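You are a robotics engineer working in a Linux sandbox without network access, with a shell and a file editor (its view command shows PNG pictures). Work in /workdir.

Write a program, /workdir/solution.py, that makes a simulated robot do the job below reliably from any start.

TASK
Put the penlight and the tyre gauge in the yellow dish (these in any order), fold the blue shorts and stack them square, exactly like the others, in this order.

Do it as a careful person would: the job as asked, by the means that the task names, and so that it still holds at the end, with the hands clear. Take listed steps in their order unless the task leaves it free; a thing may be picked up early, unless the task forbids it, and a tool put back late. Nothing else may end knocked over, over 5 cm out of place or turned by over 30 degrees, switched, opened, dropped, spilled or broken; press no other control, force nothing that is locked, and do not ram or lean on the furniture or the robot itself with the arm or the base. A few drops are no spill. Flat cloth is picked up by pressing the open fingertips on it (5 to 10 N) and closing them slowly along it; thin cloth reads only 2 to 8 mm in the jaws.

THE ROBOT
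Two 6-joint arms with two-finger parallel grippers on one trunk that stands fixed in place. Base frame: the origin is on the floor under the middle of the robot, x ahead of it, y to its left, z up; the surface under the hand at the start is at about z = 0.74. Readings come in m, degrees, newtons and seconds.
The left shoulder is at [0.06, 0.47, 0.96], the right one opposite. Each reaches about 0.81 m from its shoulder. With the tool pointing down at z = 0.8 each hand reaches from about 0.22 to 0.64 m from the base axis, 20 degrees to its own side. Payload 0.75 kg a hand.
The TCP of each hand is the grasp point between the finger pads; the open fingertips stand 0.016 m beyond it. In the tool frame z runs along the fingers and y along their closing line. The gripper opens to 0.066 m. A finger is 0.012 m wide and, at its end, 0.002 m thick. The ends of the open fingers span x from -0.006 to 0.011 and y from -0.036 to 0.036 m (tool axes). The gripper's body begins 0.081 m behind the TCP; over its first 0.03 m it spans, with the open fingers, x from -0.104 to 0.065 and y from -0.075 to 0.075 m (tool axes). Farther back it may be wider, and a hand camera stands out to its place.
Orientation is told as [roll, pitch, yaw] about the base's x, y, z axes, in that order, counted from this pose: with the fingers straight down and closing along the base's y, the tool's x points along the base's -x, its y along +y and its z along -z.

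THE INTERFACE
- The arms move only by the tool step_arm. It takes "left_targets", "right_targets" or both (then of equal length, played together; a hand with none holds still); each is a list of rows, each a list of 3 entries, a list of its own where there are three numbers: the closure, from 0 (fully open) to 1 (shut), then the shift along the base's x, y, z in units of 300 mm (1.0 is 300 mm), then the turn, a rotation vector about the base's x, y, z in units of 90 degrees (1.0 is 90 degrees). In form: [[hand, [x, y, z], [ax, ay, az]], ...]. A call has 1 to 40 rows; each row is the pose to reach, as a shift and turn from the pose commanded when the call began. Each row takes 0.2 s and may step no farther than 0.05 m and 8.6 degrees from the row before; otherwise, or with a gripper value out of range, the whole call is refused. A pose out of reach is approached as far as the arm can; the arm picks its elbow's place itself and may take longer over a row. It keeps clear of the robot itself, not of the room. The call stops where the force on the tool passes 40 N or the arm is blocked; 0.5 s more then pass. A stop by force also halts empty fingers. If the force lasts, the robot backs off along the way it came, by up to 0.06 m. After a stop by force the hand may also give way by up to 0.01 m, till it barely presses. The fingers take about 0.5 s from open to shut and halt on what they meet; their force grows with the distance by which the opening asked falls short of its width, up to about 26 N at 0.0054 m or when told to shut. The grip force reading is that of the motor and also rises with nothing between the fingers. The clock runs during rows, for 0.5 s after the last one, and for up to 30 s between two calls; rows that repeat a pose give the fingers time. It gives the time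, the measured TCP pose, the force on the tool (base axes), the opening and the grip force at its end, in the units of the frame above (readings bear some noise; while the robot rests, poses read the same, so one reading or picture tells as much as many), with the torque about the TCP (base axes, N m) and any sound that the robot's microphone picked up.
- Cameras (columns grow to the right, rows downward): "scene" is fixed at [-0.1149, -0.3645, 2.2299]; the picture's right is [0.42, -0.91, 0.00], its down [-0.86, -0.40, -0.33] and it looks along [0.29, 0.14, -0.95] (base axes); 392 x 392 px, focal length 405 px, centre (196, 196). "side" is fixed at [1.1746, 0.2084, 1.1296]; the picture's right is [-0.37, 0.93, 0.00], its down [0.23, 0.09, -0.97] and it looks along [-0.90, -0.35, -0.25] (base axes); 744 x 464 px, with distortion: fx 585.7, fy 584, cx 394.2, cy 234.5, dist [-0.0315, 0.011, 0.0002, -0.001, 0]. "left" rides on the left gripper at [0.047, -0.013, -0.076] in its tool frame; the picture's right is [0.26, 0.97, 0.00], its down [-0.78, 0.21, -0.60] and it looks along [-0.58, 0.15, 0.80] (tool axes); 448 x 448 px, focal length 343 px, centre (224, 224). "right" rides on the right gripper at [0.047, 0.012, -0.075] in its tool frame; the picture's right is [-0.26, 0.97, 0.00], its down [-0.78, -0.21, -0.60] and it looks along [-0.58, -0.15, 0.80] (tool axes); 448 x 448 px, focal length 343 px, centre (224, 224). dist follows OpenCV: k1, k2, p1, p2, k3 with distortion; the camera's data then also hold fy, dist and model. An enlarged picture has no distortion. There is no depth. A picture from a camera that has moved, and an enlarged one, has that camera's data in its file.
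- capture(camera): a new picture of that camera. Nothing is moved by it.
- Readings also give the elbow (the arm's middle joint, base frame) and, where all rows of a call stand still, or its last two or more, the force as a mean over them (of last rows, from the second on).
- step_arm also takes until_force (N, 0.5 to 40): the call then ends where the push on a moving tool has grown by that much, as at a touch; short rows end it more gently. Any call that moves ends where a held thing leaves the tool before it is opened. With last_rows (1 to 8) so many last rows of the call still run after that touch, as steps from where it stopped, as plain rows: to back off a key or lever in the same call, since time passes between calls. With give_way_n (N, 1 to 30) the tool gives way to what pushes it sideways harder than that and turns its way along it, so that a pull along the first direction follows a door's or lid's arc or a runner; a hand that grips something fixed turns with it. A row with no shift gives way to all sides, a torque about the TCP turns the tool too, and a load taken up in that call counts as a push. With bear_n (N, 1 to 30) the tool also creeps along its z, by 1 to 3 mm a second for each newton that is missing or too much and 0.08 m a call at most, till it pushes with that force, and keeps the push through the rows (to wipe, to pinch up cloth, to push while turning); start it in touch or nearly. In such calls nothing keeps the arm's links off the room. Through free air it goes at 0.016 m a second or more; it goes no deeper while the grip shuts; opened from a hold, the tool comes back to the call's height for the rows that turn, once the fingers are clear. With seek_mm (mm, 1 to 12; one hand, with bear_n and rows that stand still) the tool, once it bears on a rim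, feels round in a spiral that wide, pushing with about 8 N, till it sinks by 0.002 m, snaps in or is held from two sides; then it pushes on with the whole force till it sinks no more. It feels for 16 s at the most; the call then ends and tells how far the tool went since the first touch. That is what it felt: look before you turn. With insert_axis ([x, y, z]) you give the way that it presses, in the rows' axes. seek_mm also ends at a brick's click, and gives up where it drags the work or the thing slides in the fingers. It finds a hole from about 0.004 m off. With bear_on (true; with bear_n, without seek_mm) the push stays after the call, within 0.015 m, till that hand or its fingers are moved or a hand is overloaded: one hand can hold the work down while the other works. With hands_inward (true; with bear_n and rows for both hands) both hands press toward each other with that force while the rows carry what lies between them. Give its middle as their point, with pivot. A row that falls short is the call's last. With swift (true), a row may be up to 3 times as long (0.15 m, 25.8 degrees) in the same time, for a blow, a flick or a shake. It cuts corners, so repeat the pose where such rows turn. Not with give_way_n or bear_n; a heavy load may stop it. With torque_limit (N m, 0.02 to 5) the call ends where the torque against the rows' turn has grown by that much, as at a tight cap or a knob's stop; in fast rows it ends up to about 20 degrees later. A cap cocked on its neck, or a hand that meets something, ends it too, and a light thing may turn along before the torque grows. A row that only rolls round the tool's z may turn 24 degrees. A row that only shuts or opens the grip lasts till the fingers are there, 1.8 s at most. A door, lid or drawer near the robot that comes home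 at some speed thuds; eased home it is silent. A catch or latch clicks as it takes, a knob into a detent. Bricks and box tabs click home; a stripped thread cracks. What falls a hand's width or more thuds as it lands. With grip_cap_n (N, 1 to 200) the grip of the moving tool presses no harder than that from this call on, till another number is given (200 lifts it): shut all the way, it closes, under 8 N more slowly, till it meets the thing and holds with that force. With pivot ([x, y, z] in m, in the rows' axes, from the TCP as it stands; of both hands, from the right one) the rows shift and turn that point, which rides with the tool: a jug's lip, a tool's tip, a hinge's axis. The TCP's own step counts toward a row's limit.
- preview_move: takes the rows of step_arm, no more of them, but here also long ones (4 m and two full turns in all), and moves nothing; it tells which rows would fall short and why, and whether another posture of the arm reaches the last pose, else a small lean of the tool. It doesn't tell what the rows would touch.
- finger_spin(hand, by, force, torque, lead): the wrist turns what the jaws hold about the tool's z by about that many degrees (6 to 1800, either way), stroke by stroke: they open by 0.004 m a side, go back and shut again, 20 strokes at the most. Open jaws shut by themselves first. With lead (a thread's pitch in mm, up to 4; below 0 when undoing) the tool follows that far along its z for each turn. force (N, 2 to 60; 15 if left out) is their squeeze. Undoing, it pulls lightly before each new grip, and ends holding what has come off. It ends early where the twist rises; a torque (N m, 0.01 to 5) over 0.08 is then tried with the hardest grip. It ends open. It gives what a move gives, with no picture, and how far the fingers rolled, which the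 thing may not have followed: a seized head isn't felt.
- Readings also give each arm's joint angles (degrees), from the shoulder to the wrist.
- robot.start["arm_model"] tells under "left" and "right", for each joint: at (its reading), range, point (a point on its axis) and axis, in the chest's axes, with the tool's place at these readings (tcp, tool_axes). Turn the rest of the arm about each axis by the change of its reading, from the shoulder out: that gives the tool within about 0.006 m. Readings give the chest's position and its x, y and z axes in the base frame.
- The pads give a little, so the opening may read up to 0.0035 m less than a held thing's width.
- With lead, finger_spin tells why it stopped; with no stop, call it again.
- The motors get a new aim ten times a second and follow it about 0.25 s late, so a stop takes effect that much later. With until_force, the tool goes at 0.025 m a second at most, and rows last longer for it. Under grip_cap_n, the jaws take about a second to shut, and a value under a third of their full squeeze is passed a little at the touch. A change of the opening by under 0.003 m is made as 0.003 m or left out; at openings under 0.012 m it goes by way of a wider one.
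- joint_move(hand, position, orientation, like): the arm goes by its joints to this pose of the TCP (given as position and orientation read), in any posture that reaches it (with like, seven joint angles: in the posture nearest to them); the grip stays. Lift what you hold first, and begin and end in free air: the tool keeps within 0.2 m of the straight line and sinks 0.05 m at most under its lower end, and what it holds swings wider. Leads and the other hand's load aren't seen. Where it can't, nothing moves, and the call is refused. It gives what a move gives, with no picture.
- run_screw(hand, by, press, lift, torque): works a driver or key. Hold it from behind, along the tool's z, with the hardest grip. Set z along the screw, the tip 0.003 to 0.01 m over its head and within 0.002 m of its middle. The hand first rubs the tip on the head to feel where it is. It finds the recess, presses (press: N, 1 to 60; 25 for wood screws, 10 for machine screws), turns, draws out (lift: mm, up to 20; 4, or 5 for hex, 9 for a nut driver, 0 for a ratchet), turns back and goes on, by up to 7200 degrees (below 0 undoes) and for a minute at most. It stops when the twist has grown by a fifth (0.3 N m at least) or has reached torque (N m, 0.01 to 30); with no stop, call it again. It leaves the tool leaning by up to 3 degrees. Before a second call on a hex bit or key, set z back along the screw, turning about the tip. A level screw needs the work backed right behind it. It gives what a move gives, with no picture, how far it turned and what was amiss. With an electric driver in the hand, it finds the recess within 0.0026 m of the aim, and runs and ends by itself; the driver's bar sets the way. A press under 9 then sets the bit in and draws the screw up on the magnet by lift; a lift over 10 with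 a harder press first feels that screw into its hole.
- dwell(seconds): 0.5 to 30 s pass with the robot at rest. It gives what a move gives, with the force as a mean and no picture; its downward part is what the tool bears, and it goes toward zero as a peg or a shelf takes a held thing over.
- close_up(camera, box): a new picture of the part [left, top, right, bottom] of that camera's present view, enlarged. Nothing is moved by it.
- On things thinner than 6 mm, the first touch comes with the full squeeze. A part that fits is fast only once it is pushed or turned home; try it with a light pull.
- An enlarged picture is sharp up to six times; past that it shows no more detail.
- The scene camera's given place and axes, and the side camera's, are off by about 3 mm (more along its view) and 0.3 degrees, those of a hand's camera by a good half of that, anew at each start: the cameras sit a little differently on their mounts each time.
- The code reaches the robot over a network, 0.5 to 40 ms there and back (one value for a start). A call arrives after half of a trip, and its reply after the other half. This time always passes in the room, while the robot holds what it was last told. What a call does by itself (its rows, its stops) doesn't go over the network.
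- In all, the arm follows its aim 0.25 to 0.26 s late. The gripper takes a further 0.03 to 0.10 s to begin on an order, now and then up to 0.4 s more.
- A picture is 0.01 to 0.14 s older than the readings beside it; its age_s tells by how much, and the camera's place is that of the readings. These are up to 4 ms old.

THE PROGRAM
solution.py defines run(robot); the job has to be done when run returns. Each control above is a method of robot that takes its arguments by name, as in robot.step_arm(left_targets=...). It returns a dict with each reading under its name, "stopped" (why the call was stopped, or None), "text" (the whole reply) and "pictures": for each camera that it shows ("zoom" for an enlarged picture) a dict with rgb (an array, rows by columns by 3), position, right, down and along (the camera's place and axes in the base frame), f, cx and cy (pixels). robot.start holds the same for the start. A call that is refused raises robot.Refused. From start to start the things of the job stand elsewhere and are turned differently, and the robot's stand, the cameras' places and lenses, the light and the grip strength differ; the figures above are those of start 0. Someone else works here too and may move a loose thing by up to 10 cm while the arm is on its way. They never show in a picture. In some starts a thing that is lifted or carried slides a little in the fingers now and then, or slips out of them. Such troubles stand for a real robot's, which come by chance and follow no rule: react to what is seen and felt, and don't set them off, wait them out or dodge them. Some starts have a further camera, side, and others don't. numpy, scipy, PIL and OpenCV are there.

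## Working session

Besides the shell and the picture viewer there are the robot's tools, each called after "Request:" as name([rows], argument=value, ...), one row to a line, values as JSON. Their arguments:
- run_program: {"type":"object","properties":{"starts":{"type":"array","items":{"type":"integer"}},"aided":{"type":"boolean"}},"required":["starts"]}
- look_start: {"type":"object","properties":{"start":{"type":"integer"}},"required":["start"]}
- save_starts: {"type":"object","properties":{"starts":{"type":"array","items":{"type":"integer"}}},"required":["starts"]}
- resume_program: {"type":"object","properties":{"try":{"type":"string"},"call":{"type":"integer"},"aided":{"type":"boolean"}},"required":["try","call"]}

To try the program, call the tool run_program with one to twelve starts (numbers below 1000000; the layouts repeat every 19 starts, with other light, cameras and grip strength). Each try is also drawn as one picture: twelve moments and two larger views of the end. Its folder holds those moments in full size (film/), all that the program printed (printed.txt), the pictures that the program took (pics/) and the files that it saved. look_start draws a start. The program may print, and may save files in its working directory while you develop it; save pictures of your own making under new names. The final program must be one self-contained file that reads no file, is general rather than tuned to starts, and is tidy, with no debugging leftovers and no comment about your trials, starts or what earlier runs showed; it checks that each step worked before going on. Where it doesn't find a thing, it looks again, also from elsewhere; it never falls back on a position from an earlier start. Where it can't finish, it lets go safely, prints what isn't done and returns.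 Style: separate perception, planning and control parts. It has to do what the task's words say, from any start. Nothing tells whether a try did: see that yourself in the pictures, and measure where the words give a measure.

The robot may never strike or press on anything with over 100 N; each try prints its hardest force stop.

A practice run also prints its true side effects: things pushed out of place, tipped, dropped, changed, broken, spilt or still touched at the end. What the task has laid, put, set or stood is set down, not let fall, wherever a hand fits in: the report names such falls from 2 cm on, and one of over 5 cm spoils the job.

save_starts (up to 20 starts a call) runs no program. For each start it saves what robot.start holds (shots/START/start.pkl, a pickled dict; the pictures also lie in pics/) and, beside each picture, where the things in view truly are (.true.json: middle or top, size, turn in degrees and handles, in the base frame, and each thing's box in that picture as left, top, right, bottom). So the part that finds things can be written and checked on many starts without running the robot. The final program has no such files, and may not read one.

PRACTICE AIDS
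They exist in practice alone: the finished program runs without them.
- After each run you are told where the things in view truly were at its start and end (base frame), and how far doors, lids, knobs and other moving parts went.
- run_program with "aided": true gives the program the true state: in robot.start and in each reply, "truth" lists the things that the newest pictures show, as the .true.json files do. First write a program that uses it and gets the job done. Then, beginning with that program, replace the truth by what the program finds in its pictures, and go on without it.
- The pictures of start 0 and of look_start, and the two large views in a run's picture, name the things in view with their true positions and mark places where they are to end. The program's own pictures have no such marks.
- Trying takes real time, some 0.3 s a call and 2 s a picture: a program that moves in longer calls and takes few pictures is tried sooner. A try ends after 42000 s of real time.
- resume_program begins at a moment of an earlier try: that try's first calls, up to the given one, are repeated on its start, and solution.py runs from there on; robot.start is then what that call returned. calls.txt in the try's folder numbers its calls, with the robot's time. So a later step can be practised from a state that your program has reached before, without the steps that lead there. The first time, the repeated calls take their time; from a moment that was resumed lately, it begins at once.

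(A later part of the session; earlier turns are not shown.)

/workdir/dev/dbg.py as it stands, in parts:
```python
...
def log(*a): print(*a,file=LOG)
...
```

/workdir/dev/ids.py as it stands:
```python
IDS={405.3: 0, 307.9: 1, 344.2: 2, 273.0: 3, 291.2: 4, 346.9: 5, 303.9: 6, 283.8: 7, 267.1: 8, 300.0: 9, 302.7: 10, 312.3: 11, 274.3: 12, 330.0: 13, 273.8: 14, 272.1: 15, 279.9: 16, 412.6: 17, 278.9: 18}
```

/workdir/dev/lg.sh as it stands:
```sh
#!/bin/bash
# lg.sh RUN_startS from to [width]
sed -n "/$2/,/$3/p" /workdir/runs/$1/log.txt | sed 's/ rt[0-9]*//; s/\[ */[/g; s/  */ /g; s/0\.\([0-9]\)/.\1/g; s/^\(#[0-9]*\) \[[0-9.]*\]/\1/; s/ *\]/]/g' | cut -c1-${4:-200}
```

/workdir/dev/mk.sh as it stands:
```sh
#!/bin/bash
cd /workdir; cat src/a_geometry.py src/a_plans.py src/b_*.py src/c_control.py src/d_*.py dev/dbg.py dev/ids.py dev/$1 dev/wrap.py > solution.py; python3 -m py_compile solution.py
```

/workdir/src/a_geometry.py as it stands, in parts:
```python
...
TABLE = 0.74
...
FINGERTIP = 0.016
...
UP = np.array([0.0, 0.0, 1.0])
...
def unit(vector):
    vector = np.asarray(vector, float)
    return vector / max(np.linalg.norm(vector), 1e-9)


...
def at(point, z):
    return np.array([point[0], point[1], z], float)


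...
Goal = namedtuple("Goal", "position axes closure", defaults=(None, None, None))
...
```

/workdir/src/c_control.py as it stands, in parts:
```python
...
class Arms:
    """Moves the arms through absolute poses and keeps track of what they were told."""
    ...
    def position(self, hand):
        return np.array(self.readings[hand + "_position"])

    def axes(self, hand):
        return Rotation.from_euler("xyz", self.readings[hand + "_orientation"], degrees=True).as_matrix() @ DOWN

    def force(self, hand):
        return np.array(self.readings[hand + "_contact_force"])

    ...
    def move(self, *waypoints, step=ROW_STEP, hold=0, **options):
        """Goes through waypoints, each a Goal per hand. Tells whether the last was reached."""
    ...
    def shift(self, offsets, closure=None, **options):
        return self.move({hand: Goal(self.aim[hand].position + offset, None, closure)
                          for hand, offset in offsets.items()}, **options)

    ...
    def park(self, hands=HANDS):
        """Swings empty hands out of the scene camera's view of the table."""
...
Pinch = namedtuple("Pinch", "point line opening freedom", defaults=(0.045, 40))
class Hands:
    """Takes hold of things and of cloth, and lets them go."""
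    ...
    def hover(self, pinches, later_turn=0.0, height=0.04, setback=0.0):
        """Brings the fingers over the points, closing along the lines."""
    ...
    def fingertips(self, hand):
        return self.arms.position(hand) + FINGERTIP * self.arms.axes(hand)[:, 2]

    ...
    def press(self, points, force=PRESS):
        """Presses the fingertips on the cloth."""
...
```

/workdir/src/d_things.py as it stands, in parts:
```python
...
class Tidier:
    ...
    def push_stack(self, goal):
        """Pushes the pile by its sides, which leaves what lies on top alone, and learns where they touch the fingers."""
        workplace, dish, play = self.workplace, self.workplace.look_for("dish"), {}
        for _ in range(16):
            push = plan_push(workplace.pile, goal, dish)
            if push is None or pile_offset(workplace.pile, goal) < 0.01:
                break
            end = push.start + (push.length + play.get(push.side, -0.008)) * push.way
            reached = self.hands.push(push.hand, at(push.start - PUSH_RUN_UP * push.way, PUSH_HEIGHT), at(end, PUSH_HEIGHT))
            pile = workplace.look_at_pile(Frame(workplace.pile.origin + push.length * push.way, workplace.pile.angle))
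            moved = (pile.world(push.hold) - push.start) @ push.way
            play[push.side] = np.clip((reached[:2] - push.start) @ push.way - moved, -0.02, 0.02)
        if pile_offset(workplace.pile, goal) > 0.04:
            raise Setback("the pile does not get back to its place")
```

View /workdir/view/a.png

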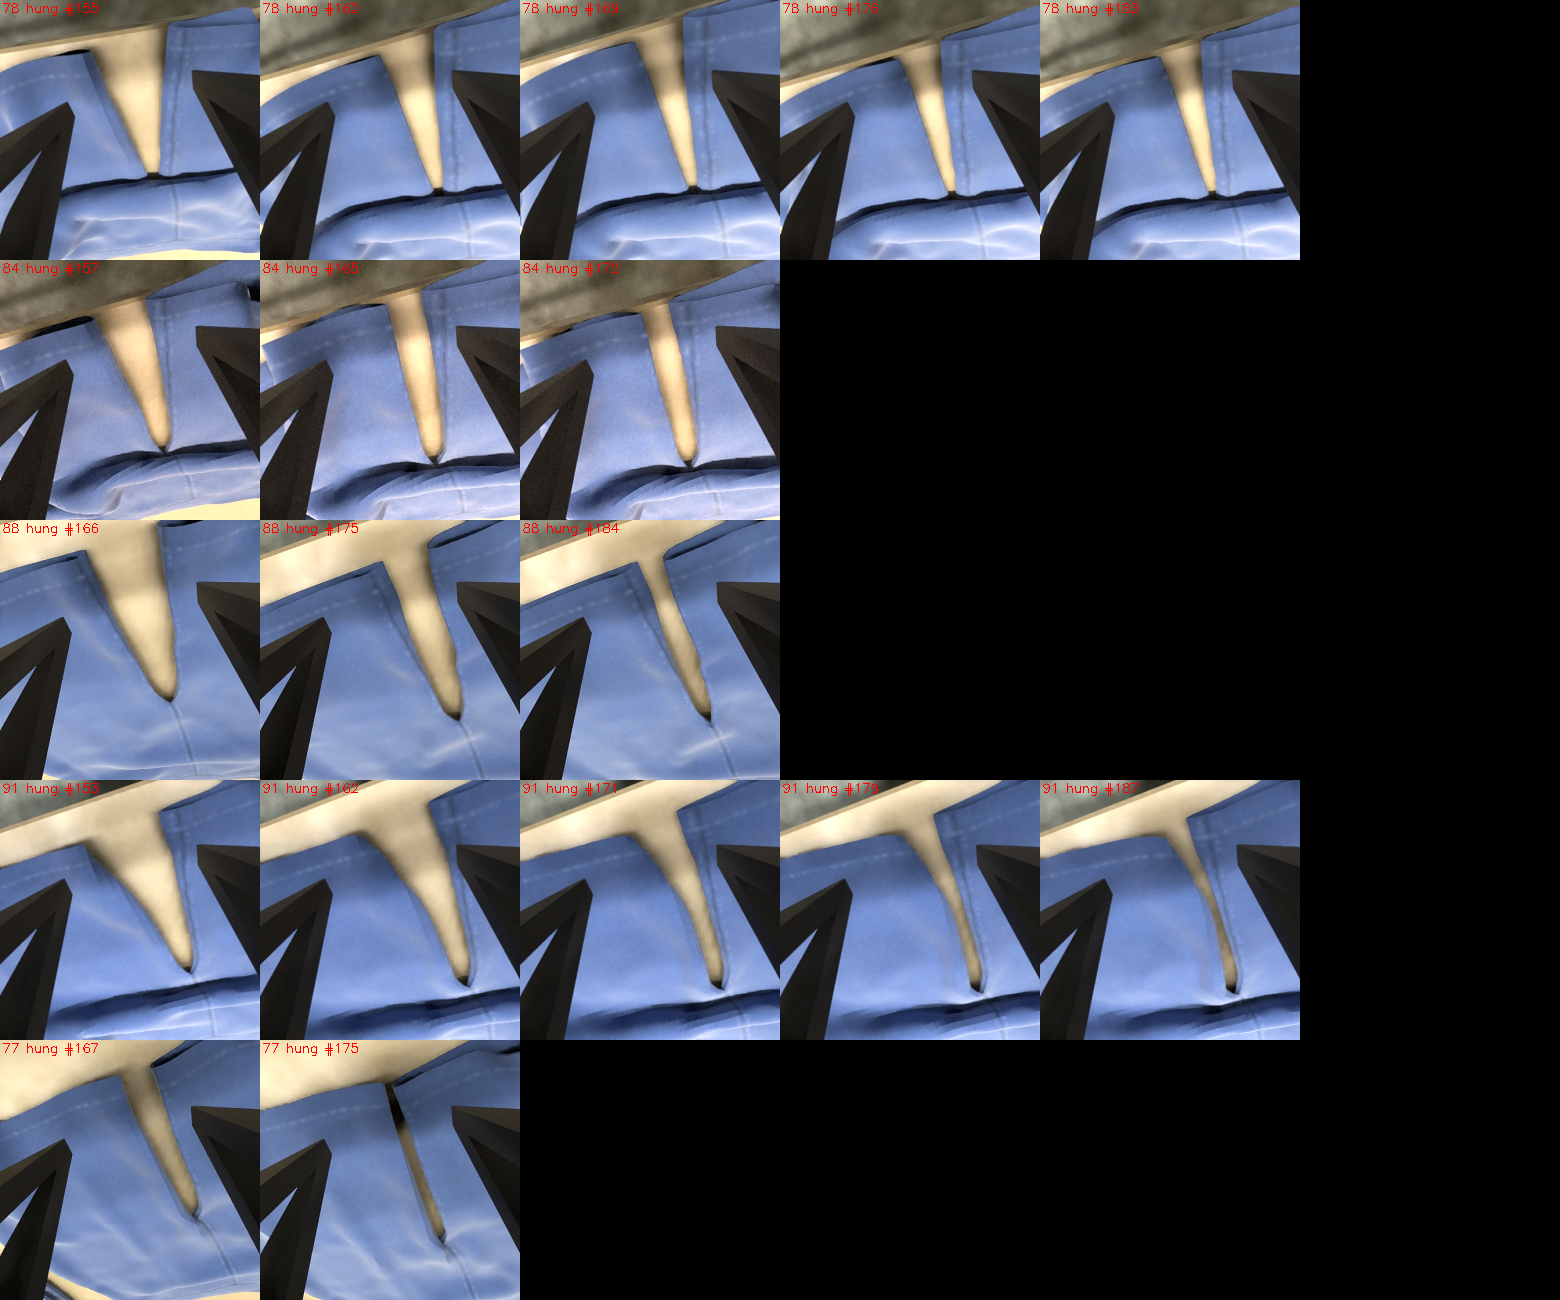

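```bash
cd /workdir/runs && python3 - <<'EOF'
import re,glob
for f in sorted(glob.glob('02[2-5]_start*/log.txt')):
    L=[l for l in open(f) if re.match(r'#\d+ \[',l)]
    for i,l in enumerate(L):
        if ' tighten<' in l:
            g=lambda l:{m[0]:(m[1],m[2]) for m in re.findall(r'\| ([lr]) .*? o([\d.]+) g(\d+)',l)}
            b={}
            for k in L[:i]: b.update(g(k))
            a=g(l); n={}
            for k in L[i+1:i+3]: n.update(g(k))
            print(f.split('/')[0][-2:],l.split()[3][8:22],*[f'{h}:{b[h][0]}/{b[h][1]}>{a[h][0]}/{a[h][1]}>{n.get(h,("",""))[0]}/{n.get(h,("",""))[1]}' for h in a],end=' ; ')
print()
import collections
c=collections.Counter()
for f in sorted(glob.glob('02[4-5]_start*/log.txt')):
    for l in open(f):
        if 'shut<pinch' in l:
            for m in re.findall(r'\| ([lr]) .*? o([\d.]+) g(\d+)',l): c[(min(int(float(m[1])*1000),9),int(m[2])//8*8)]+=1
print(sorted(c.items()))
EOF
sed -n 1,40p /workdir/runs/025_start88/calls.txt | cut -c1-200 | tail -5
```

```text
40 pinch r:0.0025/11>0.0022/31>0.0022/31 ; 42 pinch r:0.0068/5>0.0055/22>0.0052/23 ; 46 pinch r:0.0061/13>0.0058/21>0.0054/21 ; 54 pinch l:0.0061/4>0.0046/20>0.0042/19 ; 54 pinch l:0.0073/5>0.0038/24>0.0038/24 ; 54 pinch r:0.0078/10>0.0072/18>0.0059/15 ; 56 pinch l:0.0032/6>0.0024/31>0.0024/31 ; 57 pinch r:0.0024/8>0.002/24>0.002/23 ; 59 pinch l:0.0051/15>0.0046/24>0.0046/24 ; 64 pinch r:0.0039/9>0.0039/10>0.0039/10 ; 68 pinch l:0.0032/7>0.0028/28>0.0028/28 ; 68 pinch l:0.008/4>0.0066/17>0.0059/16 ; 77 pinch l:0.0068/4>0.004/14>0.0026/22 ; 77 pinch r:0.0046/6>0.0046/6>0.0044/6 ; 77 pinch l:0.0079/10>0.0079/10>/ ; 80 pinch l:0.003/8>0.0027/23>0.0024/22 ; 80 pinch r:0.0042/8>0.0042/7>0.0042/8 ; 80 pinch l:0.0081/10>0.0075/17>0.0066/16 r:0.0066/13>0.0066/13>0.0039/23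 ; 84 pinch r:0.0053/7>0.0053/7>0.005/6 ; 84 pinch r:0.004/4>0.004/3>0.002/31 ; 84 pinch l:0.0075/5>0.0055/8>0.0045/30 ; 88 pinch r:0.0034/4>0.0034/4>0.0029/3 ; 89 pinch l:0.0084/3>0.0053/8>0.0043/28 ; 89 pinch r:0.006/8>0.0019/28>0.0557/0 ; 91 pinch l:0.007/7>0.0054/14>0.0046/31 ; 
[((0, 0), 1), ((0, 16), 6), ((0, 24), 2), ((1, 32), 2), ((2, 8), 1), ((2, 16), 3), ((2, 24), 8), ((2, 32), 12), ((3, 0), 1), ((3, 8), 3), ((3, 16), 2), ((3, 24), 10), ((3, 32), 16), ((4, 0), 2), ((4, 8), 1), ((4, 16), 1), ((4, 24), 9), ((4, 32), 7), ((5, 0), 1), ((5, 8), 1), ((5, 16), 4), ((5, 24), 5), ((5, 32), 3), ((6, 0), 2), ((6, 8), 2), ((6, 16), 3), ((6, 24), 2), ((7, 0), 2), ((7, 8), 1), ((7, 16), 3), ((7, 24), 4), ((8, 0), 2), ((8, 8), 1), ((8, 16), 3), ((8, 24), 5), ((9, 0), 2), ((9, 16), 3), ((9, 24), 2)]
36 38.8 s step_arm
37 40.2 s step_arm
38 41.4 s step_arm
39 44.1 s step_arm
40 44.2 s capture
```

```bash
cd /workdir && cat > dev/e18.py <<'EOF'
def main(r):
    a=Arms(r); H=Hands(a); a.park()
    def tq(h): return np.array(a.readings[h+'_wrist_torque'])
    for h,p,line in (('right',(0.42,0.0),90),('right',(0.55,0.0),0),('left',(0.42,0.03),0),('left',(0.60,0.03),90)):
        P=at(p,TABLE+0.002); H.hover({h:Pinch(P,line,0.066,0)},height=0.04); A0=a.aim[h].axes; ax=unit(at(A0[:,0],0))
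        for roll in (-9,-6,-3,0,3,6,9):
            R=Rotation.from_rotvec(np.radians(roll)*ax).as_matrix()@A0
            a.move({h:Goal(P+0.03*UP-FINGERTIP*R[:,2],R)}); t0=tq(h)@ax
            H.press({h:P}); f=a.force(h); rr=np.degrees(Rotation.from_matrix(a.axes(h)@A0.T).as_rotvec()@ax)
            log(f'RES {h} {p} roll {roll} read {rr:.1f} z {1000*(H.fingertips(h)[2]-TABLE):.1f} F {f.round(0)} T {tq(h)@ax:.2f} free {t0:.2f}')
            if roll==9:
                a.move({h:Goal()},hold=10,bear_n=12,give_way_n=2); rr=np.degrees(Rotation.from_matrix(a.axes(h)@A0.T).as_rotvec()@ax)
                log(f'RES   give way read {rr:.1f} z {1000*(H.fingertips(h)[2]-TABLE):.1f} F {a.force(h).round(0)} T {tq(h)@ax:.2f} xy {a.position(h)}')
            a.shift({h:0.04*UP})
        a.shift({h:0.04*UP}); a.park()
EOF
dev/mk.sh e18.py
```

```text
(no output)
```

Request:
run_program(starts=[78,80,91], aided=true)

```text
start 78: the program ran to its end; ended at 41 s after 27 calls; force stops 0; side effects: none; picture: runs/026_start78/film.png
truly, at the start (base frame, m): penlight middle [0.461, 0.478, 0.751], turned 80.0 degrees; yellow dish inside top [0.42, -0.37, 0.744], turned -90.0 degrees; tyre gauge middle [0.399, 0.481, 0.749], turned -108.0 degrees; blue shorts middle [0.644, 0.415, 0.777], its own corners (two of the hem, then the upper outer ends) [[0.632, 0.37, 0.745], [0.762, 0.375, 0.745], [0.764, 0.48, 0.75], [0.617, 0.51, 0.746]], the middle of its top edge [0.72, 0.434, 0.745], 18% lying open
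truly, at the end (base frame, m): penlight middle [0.461, 0.478, 0.751], turned 80.0 degrees; yellow dish inside top [0.42, -0.37, 0.744], turned -90.0 degrees; tyre gauge middle [0.399, 0.481, 0.749], turned -108.0 degrees; blue shorts middle [0.644, 0.415, 0.777], its own corners (two of the hem, then the upper outer ends) [[0.632, 0.37, 0.745], [0.762, 0.375, 0.745], [0.764, 0.48, 0.75], [0.617, 0.51, 0.746]], the middle of its top edge [0.72, 0.434, 0.745], 18% lying open
ERR Setback('the right hand does not reach [0.55 0.   0.76]')

start 80: the program ran to its end; ended at 41 s after 27 calls; force stops 0; side effects: none; picture: runs/026_start80/film.png
truly, at the start (base frame, m): penlight middle [0.353, 0.516, 0.751], turned 118.0 degrees; yellow dish inside top [0.37, -0.42, 0.744], turned -90.0 degrees; tyre gauge middle [0.527, 0.224, 0.749], turned -26.0 degrees; blue shorts middle [0.59, 0.456, 0.777], its own corners (two of the hem, then the upper outer ends) [[0.587, 0.41, 0.745], [0.714, 0.441, 0.745], [0.694, 0.544, 0.75], [0.544, 0.543, 0.746]], the middle of its top edge [0.661, 0.489, 0.745], 18% lying open; grey laundry tray middle [0.609, 0.466, 0.762], turned 10.0 degrees
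truly, at the end (base frame, m): penlight middle [0.353, 0.516, 0.751], turned 118.0 degrees; yellow dish inside top [0.37, -0.42, 0.744], turned -90.0 degrees; tyre gauge middle [0.527, 0.224, 0.749], turned -26.0 degrees; blue shorts middle [0.59, 0.456, 0.777], its own corners (two of the hem, then the upper outer ends) [[0.587, 0.41, 0.745], [0.714, 0.441, 0.745], [0.694, 0.544, 0.75], [0.544, 0.543, 0.746]], the middle of its top edge [0.661, 0.489, 0.745], 18% lying open
ERR Setback('the right hand does not reach [0.55 0.   0.76]')

start 91: the program ran to its end; ended at 45 s after 31 calls; force stops 0; side effects: none; picture: runs/026_start91/film.png
truly, at the start (base frame, m): penlight middle [0.379, 0.395, 0.751], turned -77.0 degrees; yellow dish inside top [0.37, -0.42, 0.744], turned -90.0 degrees; tyre gauge middle [0.548, 0.2, 0.749], turned -18.0 degrees; blue shorts middle [0.594, 0.459, 0.777], its own corners (two of the hem, then the upper outer ends) [[0.583, 0.414, 0.745], [0.714, 0.424, 0.745], [0.711, 0.529, 0.75], [0.563, 0.553, 0.746]], the middle of its top edge [0.669, 0.481, 0.745], 18% lying open; grey laundry tray middle [0.614, 0.466, 0.762], turned 1.0 degrees
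truly, at the end (base frame, m): penlight middle [0.379, 0.395, 0.751], turned -77.0 degrees; yellow dish inside top [0.37, -0.42, 0.744], turned -90.0 degrees; tyre gauge middle [0.548, 0.2, 0.749], turned -18.0 degrees; blue shorts middle [0.594, 0.459, 0.777], its own corners (two of the hem, then the upper outer ends) [[0.583, 0.414, 0.745], [0.714, 0.424, 0.745], [0.711, 0.529, 0.75], [0.563, 0.553, 0.746]], the middle of its top edge [0.669, 0.481, 0.745], 18% lying open
ERR Setback('the right hand does not reach [0.55 0.   0.76]')
```

```bash
cd /workdir/runs; for s in 78 80 91; do echo == $s; grep RES 026_start$s/log.txt | sed 's/RES //; s/\[ */[/; s/  */ /g; s/\.\([] ]\)/\1/g'; done
```

```text
== 78
right (0.42, 0.0) roll -9 read -9.6 z 8.1 F [-10 -14 16] T 0.74 free 0.07
right (0.42, 0.0) roll -6 read -6.6 z 6.8 F [-10 -14 15] T 0.71 free -0.09
right (0.42, 0.0) roll -3 read -4.0 z 5.3 F [-6 -7 15] T 0.66 free -0.08
right (0.42, 0.0) roll 0 read -0.9 z 4.1 F [-6 -6 11] T 0.51 free -0.09
right (0.42, 0.0) roll 3 read 2.0 z 3.0 F [-3 -5 11] T -0.22 free -0.04
right (0.42, 0.0) roll 6 read 5.1 z 5.3 F [-3 -4 11] T -0.16 free -0.08
right (0.42, 0.0) roll 9 read 7.7 z 7.5 F [1 -0 12] T -0.32 free -0.07
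 give way read 6.7 z 6.6 F [-5 -7 7] T -0.22 xy [0.418 0.004 0.762]
== 80
right (0.42, 0.0) roll -9 read -9.6 z 8.2 F [-10 -13 18] T 0.94 free 0.07
right (0.42, 0.0) roll -6 read -6.5 z 6.6 F [-7 -9 12] T 0.57 free -0.09
right (0.42, 0.0) roll -3 read -3.7 z 5.0 F [-9 -10 12] T 0.51 free -0.15
right (0.42, 0.0) roll 0 read -0.5 z 3.3 F [-6 -8 10] T 0.48 free -0.12
right (0.42, 0.0) roll 3 read 2.3 z 4.4 F [-4 -6 11] T -0.16 free -0.08
right (0.42, 0.0) roll 6 read 4.9 z 5.9 F [-3 -3 13] T -0.20 free -0.12
right (0.42, 0.0) roll 9 read 7.5 z 7.5 F [-1 -1 18] T -0.34 free -0.10
 give way read 7.1 z 7.4 F [-0 0 12] T -0.29 xy [0.419 0.004 0.763]
== 91
right (0.42, 0.0) roll -9 read -9.4 z 3.9 F [-10 -13 16] T 0.80 free 0.11
right (0.42, 0.0) roll -6 read -6.4 z 2.2 F [-9 -12 14] T 0.58 free -0.11
right (0.42, 0.0) roll -3 read -3.4 z 0.9 F [-9 -12 12] T 0.53 free -0.14
right (0.42, 0.0) roll 0 read -0.0 z -0.7 F [-8 -10 10] T 0.46 free -0.08
right (0.42, 0.0) roll 3 read 2.5 z -1.9 F [-6 -7 11] T 0.51 free -0.10
right (0.42, 0.0) roll 6 read 5.2 z -0.1 F [-2 -4 12] T -0.08 free -0.11
right (0.42, 0.0) roll 9 read 8.1 z 2.2 F [2 2 12] T -0.23 free -0.11
 give way read 7.4 z 1.4 F [-1 -2 14] T -0.35 xy [0.418 0.003 0.757]
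```

```bash
cd /workdir && cat > dev/e18.py <<'EOF'
def main(r):
    a=Arms(r); H=Hands(a); a.park()
    for h,p,line,w in (('right',(0.38,-0.03),90,.066),('right',(0.58,-0.04),90,.056),('right',(0.40,0.0),0,.056),('left',(0.55,0.0),90,.045),('left',(0.38,-0.03),90,.056),('left',(0.40,0.12),0,.056)):
        P=at(p,TABLE+0.002); H.hover({h:Pinch(P,line,w,20)},height=0.04); A0=a.aim[h].axes; c=unit(at(A0[:,1],0)); ax=np.cross(c,UP)
        o=f'RES {h[0]} {p} {line} t{np.degrees(np.arccos(-A0[2,2])):.0f} '; Z=[];E=[];B=[]
        for roll in (0,-6,-4,-2,2,4,6):
            R=Rotation.from_rotvec(np.radians(roll)*ax).as_matrix()@A0
            a.move({h:Goal(P+0.035*UP-FINGERTIP*R[:,2],R)})
            H.press({h:P}); f=a.force(h); T=np.array(a.readings[h+'_wrist_torque'])
            Z.append(1000*(H.fingertips(h)[2]-TABLE)); E.append((T-FINGERTIP*np.cross(a.axes(h)[:,2],f))@ax); log('RAW',h,p,line,roll,f,T,ax)
            a.shift({h:0.04*UP})
        k=[1,2,3,0,4,5,6]; log(o,'z',*[f'{Z[i]-min(Z):.1f}' for i in k],'T',*[f'{100*E[i]:.0f}' for i in k])
        a.shift({h:0.04*UP}); a.park()
EOF
dev/mk.sh e18.py
```

```text
(no output)
```

Request:
run_program(starts=[78,84,91,89], aided=true)

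```text
start 78: the program ran to its end; ended at 215 s after 171 calls; force stops 2, the hardest at 46 N; side effects: none; picture: runs/027_start78/film.png
truly, at the start (base frame, m): penlight middle [0.461, 0.478, 0.751], turned 80.0 degrees; yellow dish inside top [0.42, -0.37, 0.744], turned -90.0 degrees; tyre gauge middle [0.399, 0.481, 0.749], turned -108.0 degrees; blue shorts middle [0.644, 0.415, 0.777], its own corners (two of the hem, then the upper outer ends) [[0.632, 0.37, 0.745], [0.762, 0.375, 0.745], [0.764, 0.48, 0.75], [0.617, 0.51, 0.746]], the middle of its top edge [0.72, 0.434, 0.745], 18% lying open
truly, at the end (base frame, m): penlight middle [0.461, 0.478, 0.751], turned 80.0 degrees; yellow dish inside top [0.42, -0.37, 0.744], turned -90.0 degrees; tyre gauge middle [0.399, 0.481, 0.749], turned -108.0 degrees; blue shorts middle [0.644, 0.416, 0.777], its own corners (two of the hem, then the upper outer ends) [[0.632, 0.37, 0.745], [0.762, 0.375, 0.745], [0.764, 0.48, 0.75], [0.617, 0.51, 0.746]], the middle of its top edge [0.72, 0.434, 0.745], 18% lying open

start 84: the program ran to its end; ended at 207 s after 163 calls; force stops 1, the hardest at 42 N; side effects: none; picture: runs/027_start84/film.png
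truly, at the start (base frame, m): penlight middle [0.439, 0.425, 0.751], turned 111.0 degrees; yellow dish inside top [0.42, -0.37, 0.744], turned -90.0 degrees; tyre gauge middle [0.399, 0.305, 0.749], turned 105.0 degrees; blue shorts middle [0.621, 0.473, 0.777], its own corners (two of the hem, then the upper outer ends) [[0.609, 0.428, 0.745], [0.74, 0.432, 0.745], [0.742, 0.537, 0.75], [0.594, 0.567, 0.746]], the middle of its top edge [0.697, 0.49, 0.745], 18% lying open
truly, at the end (base frame, m): penlight middle [0.439, 0.425, 0.751], turned 111.0 degrees; yellow dish inside top [0.42, -0.37, 0.744], turned -90.0 degrees; tyre gauge middle [0.399, 0.305, 0.749], turned 105.0 degrees; blue shorts middle [0.621, 0.473, 0.777], its own corners (two of the hem, then the upper outer ends) [[0.609, 0.428, 0.745], [0.74, 0.432, 0.745], [0.742, 0.537, 0.75], [0.594, 0.567, 0.746]], the middle of its top edge [0.697, 0.49, 0.745], 18% lying open

start 91: the program ran to its end; ended at 212 s after 166 calls; force stops 2, the hardest at 44 N; side effects: none; picture: runs/027_start91/film.png
truly, at the start (base frame, m): penlight middle [0.379, 0.395, 0.751], turned -77.0 degrees; yellow dish inside top [0.37, -0.42, 0.744], turned -90.0 degrees; tyre gauge middle [0.548, 0.2, 0.749], turned -18.0 degrees; blue shorts middle [0.594, 0.459, 0.777], its own corners (two of the hem, then the upper outer ends) [[0.583, 0.414, 0.745], [0.714, 0.424, 0.745], [0.711, 0.529, 0.75], [0.563, 0.553, 0.746]], the middle of its top edge [0.669, 0.481, 0.745], 18% lying open; grey laundry tray middle [0.614, 0.466, 0.762], turned 1.0 degrees
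truly, at the end (base frame, m): penlight middle [0.379, 0.395, 0.751], turned -77.0 degrees; yellow dish inside top [0.37, -0.42, 0.744], turned -90.0 degrees; tyre gauge middle [0.548, 0.2, 0.749], turned -18.0 degrees; blue shorts middle [0.594, 0.459, 0.777], its own corners (two of the hem, then the upper outer ends) [[0.583, 0.414, 0.745], [0.714, 0.424, 0.745], [0.711, 0.529, 0.75], [0.563, 0.553, 0.746]], the middle of its top edge [0.669, 0.481, 0.745], 18% lying open

start 89: the program ran to its end; ended at 203 s after 156 calls; force stops 3, the hardest at 44 N; side effects: none; picture: runs/027_start89/film.png
truly, at the start (base frame, m): penlight middle [0.425, 0.517, 0.751], turned -106.0 degrees; yellow dish inside top [0.42, -0.37, 0.744], turned -90.0 degrees; tyre gauge middle [0.37, 0.393, 0.749], turned 66.0 degrees; blue shorts middle [0.624, 0.47, 0.777], its own corners (two of the hem, then the upper outer ends) [[0.609, 0.426, 0.745], [0.74, 0.422, 0.745], [0.748, 0.526, 0.75], [0.603, 0.566, 0.746]], the middle of its top edge [0.701, 0.483, 0.745], 18% lying open; yellow dish middle [0.42, -0.37, 0.752], turned -90.0 degrees; folded blue shorts middle [0.681, -0.302, 0.764], turned -103.0 degrees; grey laundry tray middle [0.645, 0.475, 0.762], turned -6.0 degrees
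truly, at the end (base frame, m): penlight middle [0.425, 0.517, 0.751], turned -106.0 degrees; yellow dish inside top [0.42, -0.37, 0.744], turned -90.0 degrees; tyre gauge middle [0.37, 0.393, 0.749], turned 66.0 degrees; blue shorts middle [0.624, 0.47, 0.777], its own corners (two of the hem, then the upper outer ends) [[0.609, 0.426, 0.745], [0.74, 0.422, 0.745], [0.748, 0.526, 0.75], [0.603, 0.566, 0.746]], the middle of its top edge [0.701, 0.483, 0.745], 18% lying open
solution.py:1612: RuntimeWarning: invalid value encountered in arccos
  o=f'RES {h[0]} {p} {line} t{np.degrees(np.arccos(-A0[2,2])):.0f} '; Z=[];E=[];B=[]
```

```bash
cd /workdir/runs; for s in 78 84 91 89; do echo == $s; grep RES 027_start$s/log.txt | sed 's/RES //; s/  */ /g'; done
```

```text
== 78
r (0.38, -0.03) 90 t0 z 1.6 0.5 0.0 0.7 1.7 2.5 3.5 T 34 26 -60 -74 -57 -49 -71
r (0.58, -0.04) 90 t40 z 2.4 1.5 0.0 0.7 1.8 2.8 3.6 T 30 31 33 -50 -34 -42 -48
r (0.4, 0.0) 0 t4 z 2.1 1.1 0.0 0.8 1.5 2.8 3.5 T 56 41 7 -30 -30 -25 -29
l (0.55, 0.0) 90 t44 z 3.3 1.9 1.7 1.3 0.9 0.6 0.0 T 35 41 45 66 45 47 19
l (0.38, -0.03) 90 t12 z 2.8 2.0 1.6 1.3 0.5 0.0 0.4 T 83 75 71 66 72 58 -49
l (0.4, 0.12) 0 t0 z 3.5 3.0 2.0 0.9 0.0 1.3 2.5 T 21 19 22 15 -36 -45 -54
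== 84
r (0.38, -0.03) 90 t0 z 1.0 0.0 0.9 1.9 2.4 2.9 3.9 T 53 -39 -53 -61 -53 -50 -37
r (0.58, -0.04) 90 t40 z 1.9 1.1 0.0 1.0 1.5 2.5 3.4 T 25 26 21 -46 -86 -41 -51
r (0.4, 0.0) 0 t4 z 2.9 2.0 0.9 0.0 1.4 2.4 3.6 T 51 39 30 -15 -27 -28 -20
l (0.55, 0.0) 90 t44 z 1.9 0.8 0.0 0.1 1.3 2.0 2.7 T 72 53 42 -43 -24 -31 -19
l (0.38, -0.03) 90 t12 z 2.4 1.2 0.0 0.7 1.5 2.4 3.2 T 81 74 65 -44 -40 -40 -32
l (0.4, 0.12) 0 t0 z 2.8 2.1 1.0 0.0 0.3 1.2 2.4 T 32 31 33 24 -55 -54 -74
== 91
r (0.38, -0.03) 90 t0 z 1.6 0.2 0.0 1.4 2.0 2.9 3.9 T 26 39 -54 -54 -67 -58 -51
r (0.58, -0.04) 90 t40 z 1.5 1.1 0.0 1.0 2.2 2.6 3.3 T 37 42 -84 -78 -49 -75 -54
r (0.4, 0.0) 0 t4 z 0.0 0.4 0.6 1.0 1.2 1.4 1.9 T -17 -23 -23 -20 -21 -22 -28
l (0.55, 0.0) 90 t44 z 2.8 2.0 1.7 0.6 0.0 1.3 2.4 T 36 41 41 64 32 -31 0
l (0.38, -0.03) 90 t12 z 2.9 1.8 0.9 0.0 0.0 1.1 2.3 T 91 82 70 70 -49 -51 -61
l (0.4, 0.12) 0 t0 z 3.4 2.8 1.9 0.9 0.0 1.1 2.4 T 49 39 36 32 4 -71 -70
== 89
r (0.38, -0.03) 90 tnan z 4.0 2.7 1.7 0.6 0.0 0.5 1.8 T 51 44 43 45 44 -79 -90
r (0.58, -0.04) 90 t40 z 2.7 1.3 0.6 0.0 0.4 2.3 3.2 T 13 25 35 44 -42 -37 -55
r (0.4, 0.0) 0 t4 z 2.3 1.4 0.8 0.0 0.9 2.0 3.4 T 87 77 70 62 -57 -67 -57
l (0.55, 0.0) 90 t44 z 1.5 0.7 0.2 0.0 0.5 1.7 2.3 T 34 46 49 -22 -23 -29 -12
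l (0.38, -0.03) 90 t12 z 3.9 2.7 2.1 0.0 0.4 1.5 2.9 T 50 45 40 50 -11 -18 -21
l (0.4, 0.12) 0 t0 z 3.8 2.7 1.8 1.1 0.1 0.0 1.2 T 36 34 52 41 36 -61 -65
```

```bash
cd /workdir/runs; for s in 78 84 91 89; do grep -B3 -A3 -m2 "joints" 027_start$s/log.txt | grep -v "^RAW\|^--" | sed 's/ rt[0-9]*//; s/\[ */[/g; s/  */ /g' | cut -c1-170; done | head -50; python3 - <<'EOF'
import re,glob,numpy as np
# final press: aim depth vs force, per posture
import collections
D=collections.defaultdict(list)
for f in glob.glob('/workdir/runs/027*/log.txt'):
    L=open(f).read().split('\n'); n=0
    for i,l in enumerate(L):
        if 'press<main' in l: n+=1; last=l; first=l if n==1 else first
        if l.startswith('RAW'):
            k=' '.join(l.split()[1:5]); g=lambda s,l:np.array(re.search(s+r'\[([^\]]*)\]',l)[1].split(),float)
            D[k].append((n,g(' e',last)[2],g(' F',last)[2],np.linalg.norm(g(' F',last)),g(' F',first)[2],np.linalg.norm(g(' F',first)))); n=0
for k,v in D.items(): v=np.array(v); print(k,v.mean(0).round(1),v.min(0).round(),v.max(0).round())
EOF
```

```text
#36 [50.9] main<run | r [0.565 -0.043 0.762] e[-5 -4 -15] F[5 6 0] o0.0558 g0 y1 t39
#37 [51.6] main<run | r [0.565 -0.043 0.786] e[-4 -4 -3] F[-3 -5 1] o0.056 g0 y3 t40
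#38 [53.0] press<main | r [0.57 -0.036 0.764] e[-3 0 27] F[-10 -9 10] o0.0552 g0 y3 t41
 joints right [49.5, 69.1, 0.0, 39.7, -41.6, 52.9, 66.9]
 >> right hand OOR: row 4 (row 4: joint 2 at its end (1 is at the shoulder); short by 0.009 m and 0.0 degrees)
#39 [53.7] main<run | r [0.565 -0.043 0.764] e[-5 -7 -39] F[6 7 -2] o0.056 g1 y4 t39
#40 [54.4] main<run | r [0.564 -0.043 0.763] e[-6 -4 -26] F[2 4 3] o0.0558 g0 y2 t39
#41 [55.5] press<main | r [0.572 -0.038 0.763] e[-2 -2 26] F[-11 -9 12] o0.0552 g0 y2 t40
 joints right [49.1, 69.0, 0.0, 39.9, -41.1, 52.3, 67.8]
 >> right hand OOR: row 3 (row 3: joint 2 at its end (1 is at the shoulder); short by 0.007 m and 0.0 degrees)
#42 [56.5] main<run | r [0.567 -0.045 0.764] e[-5 -7 -39] F[6 6 -2] o0.056 g0 y2 t39
#35 [49.6] main<run | r [0.565 -0.042 0.757] e[-6 -5 -20] F[5 5 -3] o0.056 g0 y2 t39
#36 [50.6] main<run | r [0.566 -0.046 0.778] e[-4 -7 -11] F[-2 -1 0] o0.056 g0 y3 t39
#37 [51.9] press<main | r [0.571 -0.038 0.759] e[-2 -4 22] F[-6 -6 8] o0.0555 g0 y3 t41
 joints right [49.4, 69.6, 0.0, 39.3, -41.7, 53.1, 67.1]
 >> right hand OOR: row 4 (row 4: joint 2 at its end (1 is at the shoulder); short by 0.01 m and 0.0 degrees)
#38 [52.6] press<main | r [0.571 -0.036 0.759] e[1 2 5] F[-2 -2 8] o0.0555 g0 y3 t41
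#39 [53.3] press<main | r [0.571 -0.036 0.759] e[1 2 11] F[-3 -1 13] o0.055 g0 y3 t41
 joints right [49.4, 69.5, 0.0, 39.9, -42.4, 51.9, 68.1]
 >> right hand OOR: row 1 (row 1: joint 2 at its end (1 is at the shoulder); short by 0.007 m and 0.0 degrees)
#40 [54.1] main<run | r [0.565 -0.043 0.76 ] e[-7 -7 -39] F[5 6 -2] o0.056 g0 y4 t39
#36 [51.2] main<run | r [0.569 -0.038 0.766] e[-4 -2 -11] F[6 8 2] o0.0557 g0 y2 t40
#37 [52.0] main<run | r [0.566 -0.045 0.784] e[-4 -6 -5] F[-5 -6 0] o0.056 g0 y3 t40
#38 [53.3] press<main | r [0.57 -0.036 0.767] e[-3 -2 30] F[-13 -11 17] o0.0547 g0 y3 t41
 joints right [49.5, 68.7, 0.0, 39.7, -41.6, 53.4, 66.8]
 >> right hand OOR: row 4 (row 4: joint 2 at its end (1 is at the shoulder); short by 0.009 m and 0.0 degrees)
#39 [54.0] main<run | r [0.566 -0.04 0.768] e[-4 -4 -39] F[6 7 -1] o0.0562 g0 y3 t40
#40 [54.8] main<run | r [0.566 -0.04 0.767] e[-4 -1 -22] F[0 3 8] o0.0552 g0 y2 t40
#41 [55.9] press<main | r [0.571 -0.036 0.767] e[-2 2 30] F[-15 -12 17] o0.0546 g0 y2 t41
 joints right [49.3, 68.5, 0.0, 40.2, -41.4, 52.3, 68.2]
 >> right hand OOR: row 3 (row 3: joint 2 at its end (1 is at the shoulder); short by 0.009 m and 0.0 degrees)
#42 [56.6] main<run | r [0.568 -0.041 0.767] e[-3 -5 -40] F[6 7 0] o0.0562 g0 y2 t39
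#29 [43.2] main<run | r [0.57 -0.038 0.757] e[-2 -3 -20] F[6 5 0] o0.0557 g1 y1 t40
#30 [43.9] main<run | r [0.568 -0.044 0.776] e[-2 -5 -13] F[-3 -4 1] o0.0554 g0 y2 t40
#31 [45.1] press<main | r [0.569 -0.04 0.76 ] e[-3 -5 23] F[-1 -1 1] o0.0554 g0 y2 t41
 joints right [49.7, 70.3, 0.0, 37.7, -41.7, 55.6, 66.7]
 >> right hand OOR: row 3 (row 3: joint 2 at its end (1 is at the shoulder); short by 0.009 m and 0.0 degrees)
#32 [45.9] press<main | r [0.569 -0.038 0.759] e[0 1 14] F[-3 0 12] o0.0542 g0 y2 t41
 joints right [49.8, 70.3, 0.0, 38.3, -42.8, 54.7, 67.9]
 >> right hand OOR: row 1 (row 1: joint 2 at its end (1 is at the shoulder); short by 0.008 m and 0.0 degrees)
#33 [46.6] main<run | r [0.564 -0.043 0.767] e[-5 -5 -32] F[5 7 -2] o0.0554 g0 y3 t40
right (0.38, -0.03) 90 [ 1.7 15.5 15.6 19.3  7.7 10.1] [ 1. 11. 10. 12.  0.  0.] [ 2. 21. 24. 32. 24. 32.]
right (0.58, -0.04) 90 [ 1.5 23.1 16.  22.1 13.4 18.9] [ 1. 10. 10. 12.  1.  2.] [ 3. 32. 27. 35. 27. 35.]
right (0.4, 0.0) 0 [ 1.8 20.  15.1 19.1  6.9  9.6] [ 1. 13. 10. 11.  0.  1.] [ 3. 26. 26. 36. 26. 36.]
left (0.55, 0.0) 90 [ 1.3 24.6 16.5 22.9 14.7 20.7] [ 1. 10.  6.  6.  0.  2.] [ 3. 31. 26. 35. 26. 35.]
left (0.38, -0.03) 90 [ 1.1 15.5 18.9 24.6 18.2 23.7] [ 1.  7. 10. 11.  5.  5.] [ 2. 20. 28. 38. 28. 38.]
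left (0.4, 0.12) 0 [ 1.2 10.9 15.7 18.6 13.1 15.8] [ 1.  6. 10. 10.  1.  1.] [ 2. 19. 21. 27. 21. 27.]
```

```bash
cd /workdir/runs; for s in 80 83 76 77 84; do echo == $s; /workdir/dev/lg.sh 025_start$s "STAGE stacked" "STAGE pushed\|Traceback" | grep -E "STAGE push |fit_garm|plan_push|>>" | sed 's/ = fit_garment (F(/ P/; s/ = plan_push / /' | cut -c1-150 | tr '\n' ' ' | sed 's/ P\[/\n P[/g' | cut -c1-250; echo; done
```

```text
== 80

 P[.252 .008] 9.9), .009) STAGE push Frame(origin=array([.596, -.28]), angle=np.float64(-13.483105847629247))  None 

== 83

 P[.269 .001] 6.7), .006) STAGE push Frame(origin=array([.461, -.397]), angle=np.float64(-3.947847161137247))  (left, -9.000, [.03, .0], [.299, .005], [.116, -.993], .150)  >> stopped in row 3 (left hand): the force on the tool passed its limit at 46
 P[.269 -.209] 45.4), .007)  (right, -9.000, [.155, .0], [.377, -.099], [.87, -.494], .150) 
 P[.369 -.252] 28.1), .007)  (right, -9.000, [.18, .0], [.528, -.167], [.684, -.73], .150) 
 P[.448 -.279] -1.4), .006)  (right, -9.000, [.13, .0], [.578, -.283], [.234, -.972], .100) 
 P[.466 -.373] -7.1), .006)  (right, -9.000, [.03, .0], [.495, -.377], [-.124, -.992], .018) 
 P[.457 -.399] -2.0), .006)  None 

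== 76

 P[.266 -.001] 4.8), .019) STAGE push Frame(origin=array([.535, -.481]), angle=np.float64(-4.035417759393482))  (left, -9.000, [.105, .0], [.37, .007], [.338, -.941], .150) 
 P[.318 -.153] 4.1), .018)  (right, .000, [.0, -.07], [.323, -.223], [.982, -.19], .150)  >> stopped in row 3 (right hand): the force on the tool passed its limit at 41 N (the readings are from after the stop); the commande 
 P[.474 -.18] -4.4), .018)  (right, -9.000, [.08, .0], [.553, -.186], [.184, -.983], .150) 
 P[.497 -.327] 7.1), .016)  (right, -9.000, [.155, .0], [.651, -.308], [.377, -.926], .150) 
 P[.554 -.412] -15.5), .018)  (right, -9.000, [.03, .0], [.583, -.42], [-.268, -.963], .060) 
 P[.533 -.484] -2.1), .017)  None 

== 77

 P[.303 -.01] 7.4), .016) STAGE push Frame(origin=array([.403, -.112]), angle=np.float64(-2.962978865726342))  (right, .000, [.0, -.045], [.309, -.055], [.925, .38], .150)  >> right hand OOR: row 1 (row 1: the arm would meet the robot's body; short b
 P[.447 .031] -5.0), .019)  (right, 9.000, [.16, -.29], [.581, -.271], [-.174, .985], .060) 
 P[.469 .108] -29.5), .017)  (left, .000, [.0, -.22], [.361, -.084], [.714, -.7], .035) 
 P[.468 .094] -22.9), .016)  (left, -9.000, [.055, .0], [.518, .073], [-.39, -.921], .150) 
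 P[.402 -.078] 8.6), .012)  (right, 9.000, [.16, -.29], [.604, -.34], [-.401, .916], .100) 
 P[.39 .045] 1.5), .016)  (left, -9.000, [.13, .0], [.52, .048], [-.233, -.972], .100) 
 P[.372 -.086] 11.5), .015)  (right, 9.000, [.16, -.29], [.587, -.339], [-.446, .895], .018) 
 P[.368 -.064] 1.4), .016)  (right, -9.000, [.18, .0], [.545, -.031], [.429, -.903], .100) 
 P[.416 -.133] -5.6), .015)  (right, 9.000, [.16, -.29], [.547, -.438], [-.164, .987], .035) 
 P[.416 -.086] -7.4), .016)  (left, -9.000, [.055, .0], [.471, -.093], [-.38, -.925], .018) 
 P[.41 -.095] -5.1), .016)  (left, -9.000, [.055, .0], [.465, -.1], [-.343, -.939], .018) 
 P[.406 -.113] -2.1), .016)  None 

== 84

 P[.31 .007] 5.9), .013) STAGE push Frame(origin=array([.639, -.216]), angle=np.float64(-15.121073636553433))  (right, .000, [.0, -.22], [.333, -.212], [.987, -.159], .150)  >> stopped in row 6 (right hand): the force on the tool passed its limit at 
 P[.324 .005] 7.5), .015)  (right, .000, [.0, -.17], [.346, -.164], [.991, -.131], .100)  >> stopped in row 5 (right hand): the force on the tool passed its limit at 58 N (the readings are from after the stop); the commande  >> stopped in row 2 (righ
 P[.327 .006] 7.8), .013)  (right, .000, [.0, -.195], [.354, -.187], [.992, -.125], .100)  >> stopped in row 5 (right hand): the force on the tool passed its limit at 53 N (the readings are from after the stop); the commande  >> stopped in row 3 (rig
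 P[.328 .008] 7.5), .013)  (right, .000, [.0, -.195], [.354, -.186], [.991, -.131], .100)  >> stopped in row 5 (right hand): the force on the tool passed its limit at 64 N (the readings are from after the stop); the commande  >> stopped in row 3 (rig
 P[.329 .008] 7.2), .013)  (right, .000, [.0, -.17], [.35, -.16], [.991, -.136], .100) 
 P[.37 -.029] 28.8), .012)  (right, -9.000, [.13, .0], [.484, .034], [.692, -.722], .150) 
 P[.482 -.145] 29.0), .012)  (right, -9.000, [.155, .0], [.618, -.07], [.695, -.719], .035) 
 P[.506 -.164] 26.2), .012)  (right, -9.000, [.13, .0], [.623, -.107], [.441, -.898], .060) 
 P[.532 -.222] 29.1), .012)  (right, -9.000, [.155, .0], [.668, -.147], [.486, -.874], .100) 
 P[.575 -.323] 32.7), .011)  None 
```

```bash
cd /workdir/runs; /workdir/dev/lg.sh 025_start85 "STAGE corner" "Traceback" 170 | grep -v "trail_from\|park<" | head -60; echo; /workdir/dev/lg.sh 025_start89 "STAGE fetched" "Traceback" 190 | grep -v "press<" | head; cd /workdir; python3 dev/stages.py 025_start85 260 5 corner:zoom:1 corner:left:0 corner:zoom:2 corner:zoom:3 corner:zoom:4 corner:zoom:5 corner:zoom:6 corner:zoom:7 corner:zoom:8 corner:zoom:9
```

```text
STAGE corner
#145 capture scene
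#146 close_up scene
 = find_tray Box(F([.516 .571] -11.2) .304x.233)
#147 close_up scene
#148 hover<pinch_tip | l [.43 .617 .82] e[1 -1 6] F[1 0 1] o.0448 g0 y-11 t1
#149 capture left
 = tip_near ([.415, .621], [-.376, -.927], .57382953)
#150 press<pinch | l [.437 .603 .768] e[4 0 12] F[-2 0 15] o.0448 g0 y-11 t2
#151 shut<pinch | l [.437 .601 .766] e[5 -3 10] F[-1 -1 13] o.0034 g28 y-11 t2
#152 pinch<pinch_tip | l [.429 .596 .78] e[-9 -4 -11] F[0 0 -2] o.003 g28 y-11 t1
#153 spread_waistband<main | l [.433 .594 1.087] e[4 -2 -13] F[0 0 -3] o.003 g28 y-11 t1
#154 spread_waistband<main | l [.506 .246 1.384] e[6 -4 -6] F[-4 1 -7] o.003 g27 y-25 t69
#157 close_up scene cloth [[.323, .233, .856], [.349, -.179, .741], [.422, -.07, .741], [.423, .217, .761]] neck [.373, .041, .742] open .32 top 1.02
#158 hover<pinch_tip | r [.444 .053 .815] e[-1 -5 8] F[-3 -5 2] o.0448 g0 y14 t35
#159 capture right
 = tip_near None
#160 release<pinch_tip | r [.444 .054 .815] e[-1 -4 8] F[-3 -4 1] o.0448 g0 y14 t36
#161 withdraw<release | r [.41 .046 .86] e[-1 -3 -16] F[3 5 -1] o.0448 g0 y15 t35
#165 close_up scene cloth [[.317, .179, .843], [.347, -.171, .741], [.434, -.033, .741], [.397, .244, .762]] neck [.371, .062, .742] open .33 top 1.02
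#168 close_up scene cloth [[.328, .182, .841], [.325, -.101, .741], [.397, -.202, .748], [.404, .152, .751]] neck [.394, -.023, .75] open .23 top 1.021
#169 hover<pinch_tip | r [.405 .125 .813] e[-3 -4 8] F[-4 -5 3] o.0448 g0 y87 t47
#170 capture right
 = tip_near None
#171 release<pinch_tip | r [.406 .126 .813] e[-2 -3 8] F[-3 -4 3] o.0448 g0 y87 t48
#172 withdraw<release | r [.401 .083 .847] e[-5 -2 -17] F[3 5 -2] o.0448 g0 y87 t46
#176 close_up scene cloth [[.377, .173, .838], [.342, -.093, .741], [.34, -.2, .751], [.445, .107, .764]] neck [.426, -.067, .757] open .22 top 1.02
#177 hover<pinch_tip | r [.435 .087 .817] e[-3 -4 10] F[-1 -1 0] o.0448 g0 y61 t36
#178 capture right
 = tip_near ([.46, .13], [-.99, .142], .5558223)
#179 press<pinch | r [.44 .122 .759] e[0 -1 22] F[-8 -16 15] o.0448 g0 y61 t37
#180 shut<pinch | r [.431 .131 .758] e[-9 7 21] F[-6 -3 13] o.0 g2 y61 t37
#181 pinch<pinch_tip | r [.427 .121 .759] e[-4 -10 -24] F[2 4 -1] o.0 g0 y61 t34
#182 release<pinch_tip | r [.427 .12 .759] e[-4 -10 -24] F[1 1 -2] o.0452 g0 y61 t34
#183 withdraw<release | r [.41 .095 .831] e[-3 -5 -21] F[4 6 -2] o.0452 g0 y61 t34
#187 close_up scene cloth [[.321, .149, .83], [.359, -.12, .741], [.351, -.222, .752], [.403, .123, .748]] neck [.407, -.058, .76] open .22 top 1.019
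#188 hover<pinch_tip | r [.4 .109 .813] e[-2 -3 6] F[-3 -6 1] o.0452 g0 y68 t36
#189 capture right
 = tip_near None
#190 release<pinch_tip | r [.4 .109 .813] e[-2 -3 6] F[-3 -6 2] o.0452 g0 y68 t36
#191 withdraw<release | r [.383 .08 .859] e[-5 0 -17] F[3 4 -1] o.0452 g0 y68 t34
#195 close_up scene cloth [[.308, .087, .838], [.296, -.151, .742], [.365, .01, .741], [.258, .152, .758]] neck [.253, -.025, .745] open .27 top 1.018
#198 close_up scene cloth [[.317, .131, .826], [.355, -.107, .741], [.412, -.199, .744], [.394, .131, .744]] neck [.431, -.047, .747] open .24 top 1.018
#199 hover<pinch_tip | r [.386 .125 .813] e[-2 -4 7] F[-2 -6 1] o.0452 g0 y56 t40
#200 capture right
 = tip_near None
#201 release<pinch_tip | r [.386 .125 .813] e[-1 -4 7] F[-2 -5 1] o.0452 g0 y56 t40
#202 withdraw<release | r [.365 .095 .855] e[-1 -3 -17] F[3 5 -2] o.0452 g0 y56 t38
#206 close_up scene cloth [[.334, .16, .827], [.366, -.116, .741], [.386, -.208, .749], [.406, .134, .746]] neck [.432, -.042, .746] open .22 top 1.019
Traceback (most recent call last):
 File "solution.py", line 1394, in spread_waistband
 raise Setback("the waistband is not found")
<run_path>.Setback: the waistband is not found


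STAGE fetched
#261 close_up scene
 = fit_garment (F([.34 .375] 1.1), .009)
#262 hover<stack | l [.354 .356 .824] e[0 6 9] F[1 -1 2] o.0557 g0 y-88 t1 | r [.356 .12 .805] e[-4 -5 -6] F[-2 -4 0] o.0557 g0 y91 t36
#266 shut<pinch | l [.359 .349 .762] e[4 2 12] F[0 1 16] o.0048 g28 y-88 t1 | r [.371 .138 .77] e[8 8 26] F[2 -1 18] o.006 g8 y91 t39
#267 tighten<pinch | r [.37 .138 .769] e[8 9 25] F[0 -1 16] o.0019 g28 y91 t39
#268 pinch<stack | r [.353 .121 .773] e[-7 -4 -33] F[3 6 -2] o.0559 g0 y91 t35
#270 shut<pinch | r [.377 .14 .769] e[8 11 30] F[1 -2 18] o.0029 g28 y91 t39
#271 pinch<stack | r [.357 .121 .774] e[-7 -4 -31] F[3 5 -2] o.0562 g0 y91 t35
#273 shut<pinch | r [.382 .139 .768] e[9 10 30] F[-4 -5 18] o.0031 g28 y91 t40
```

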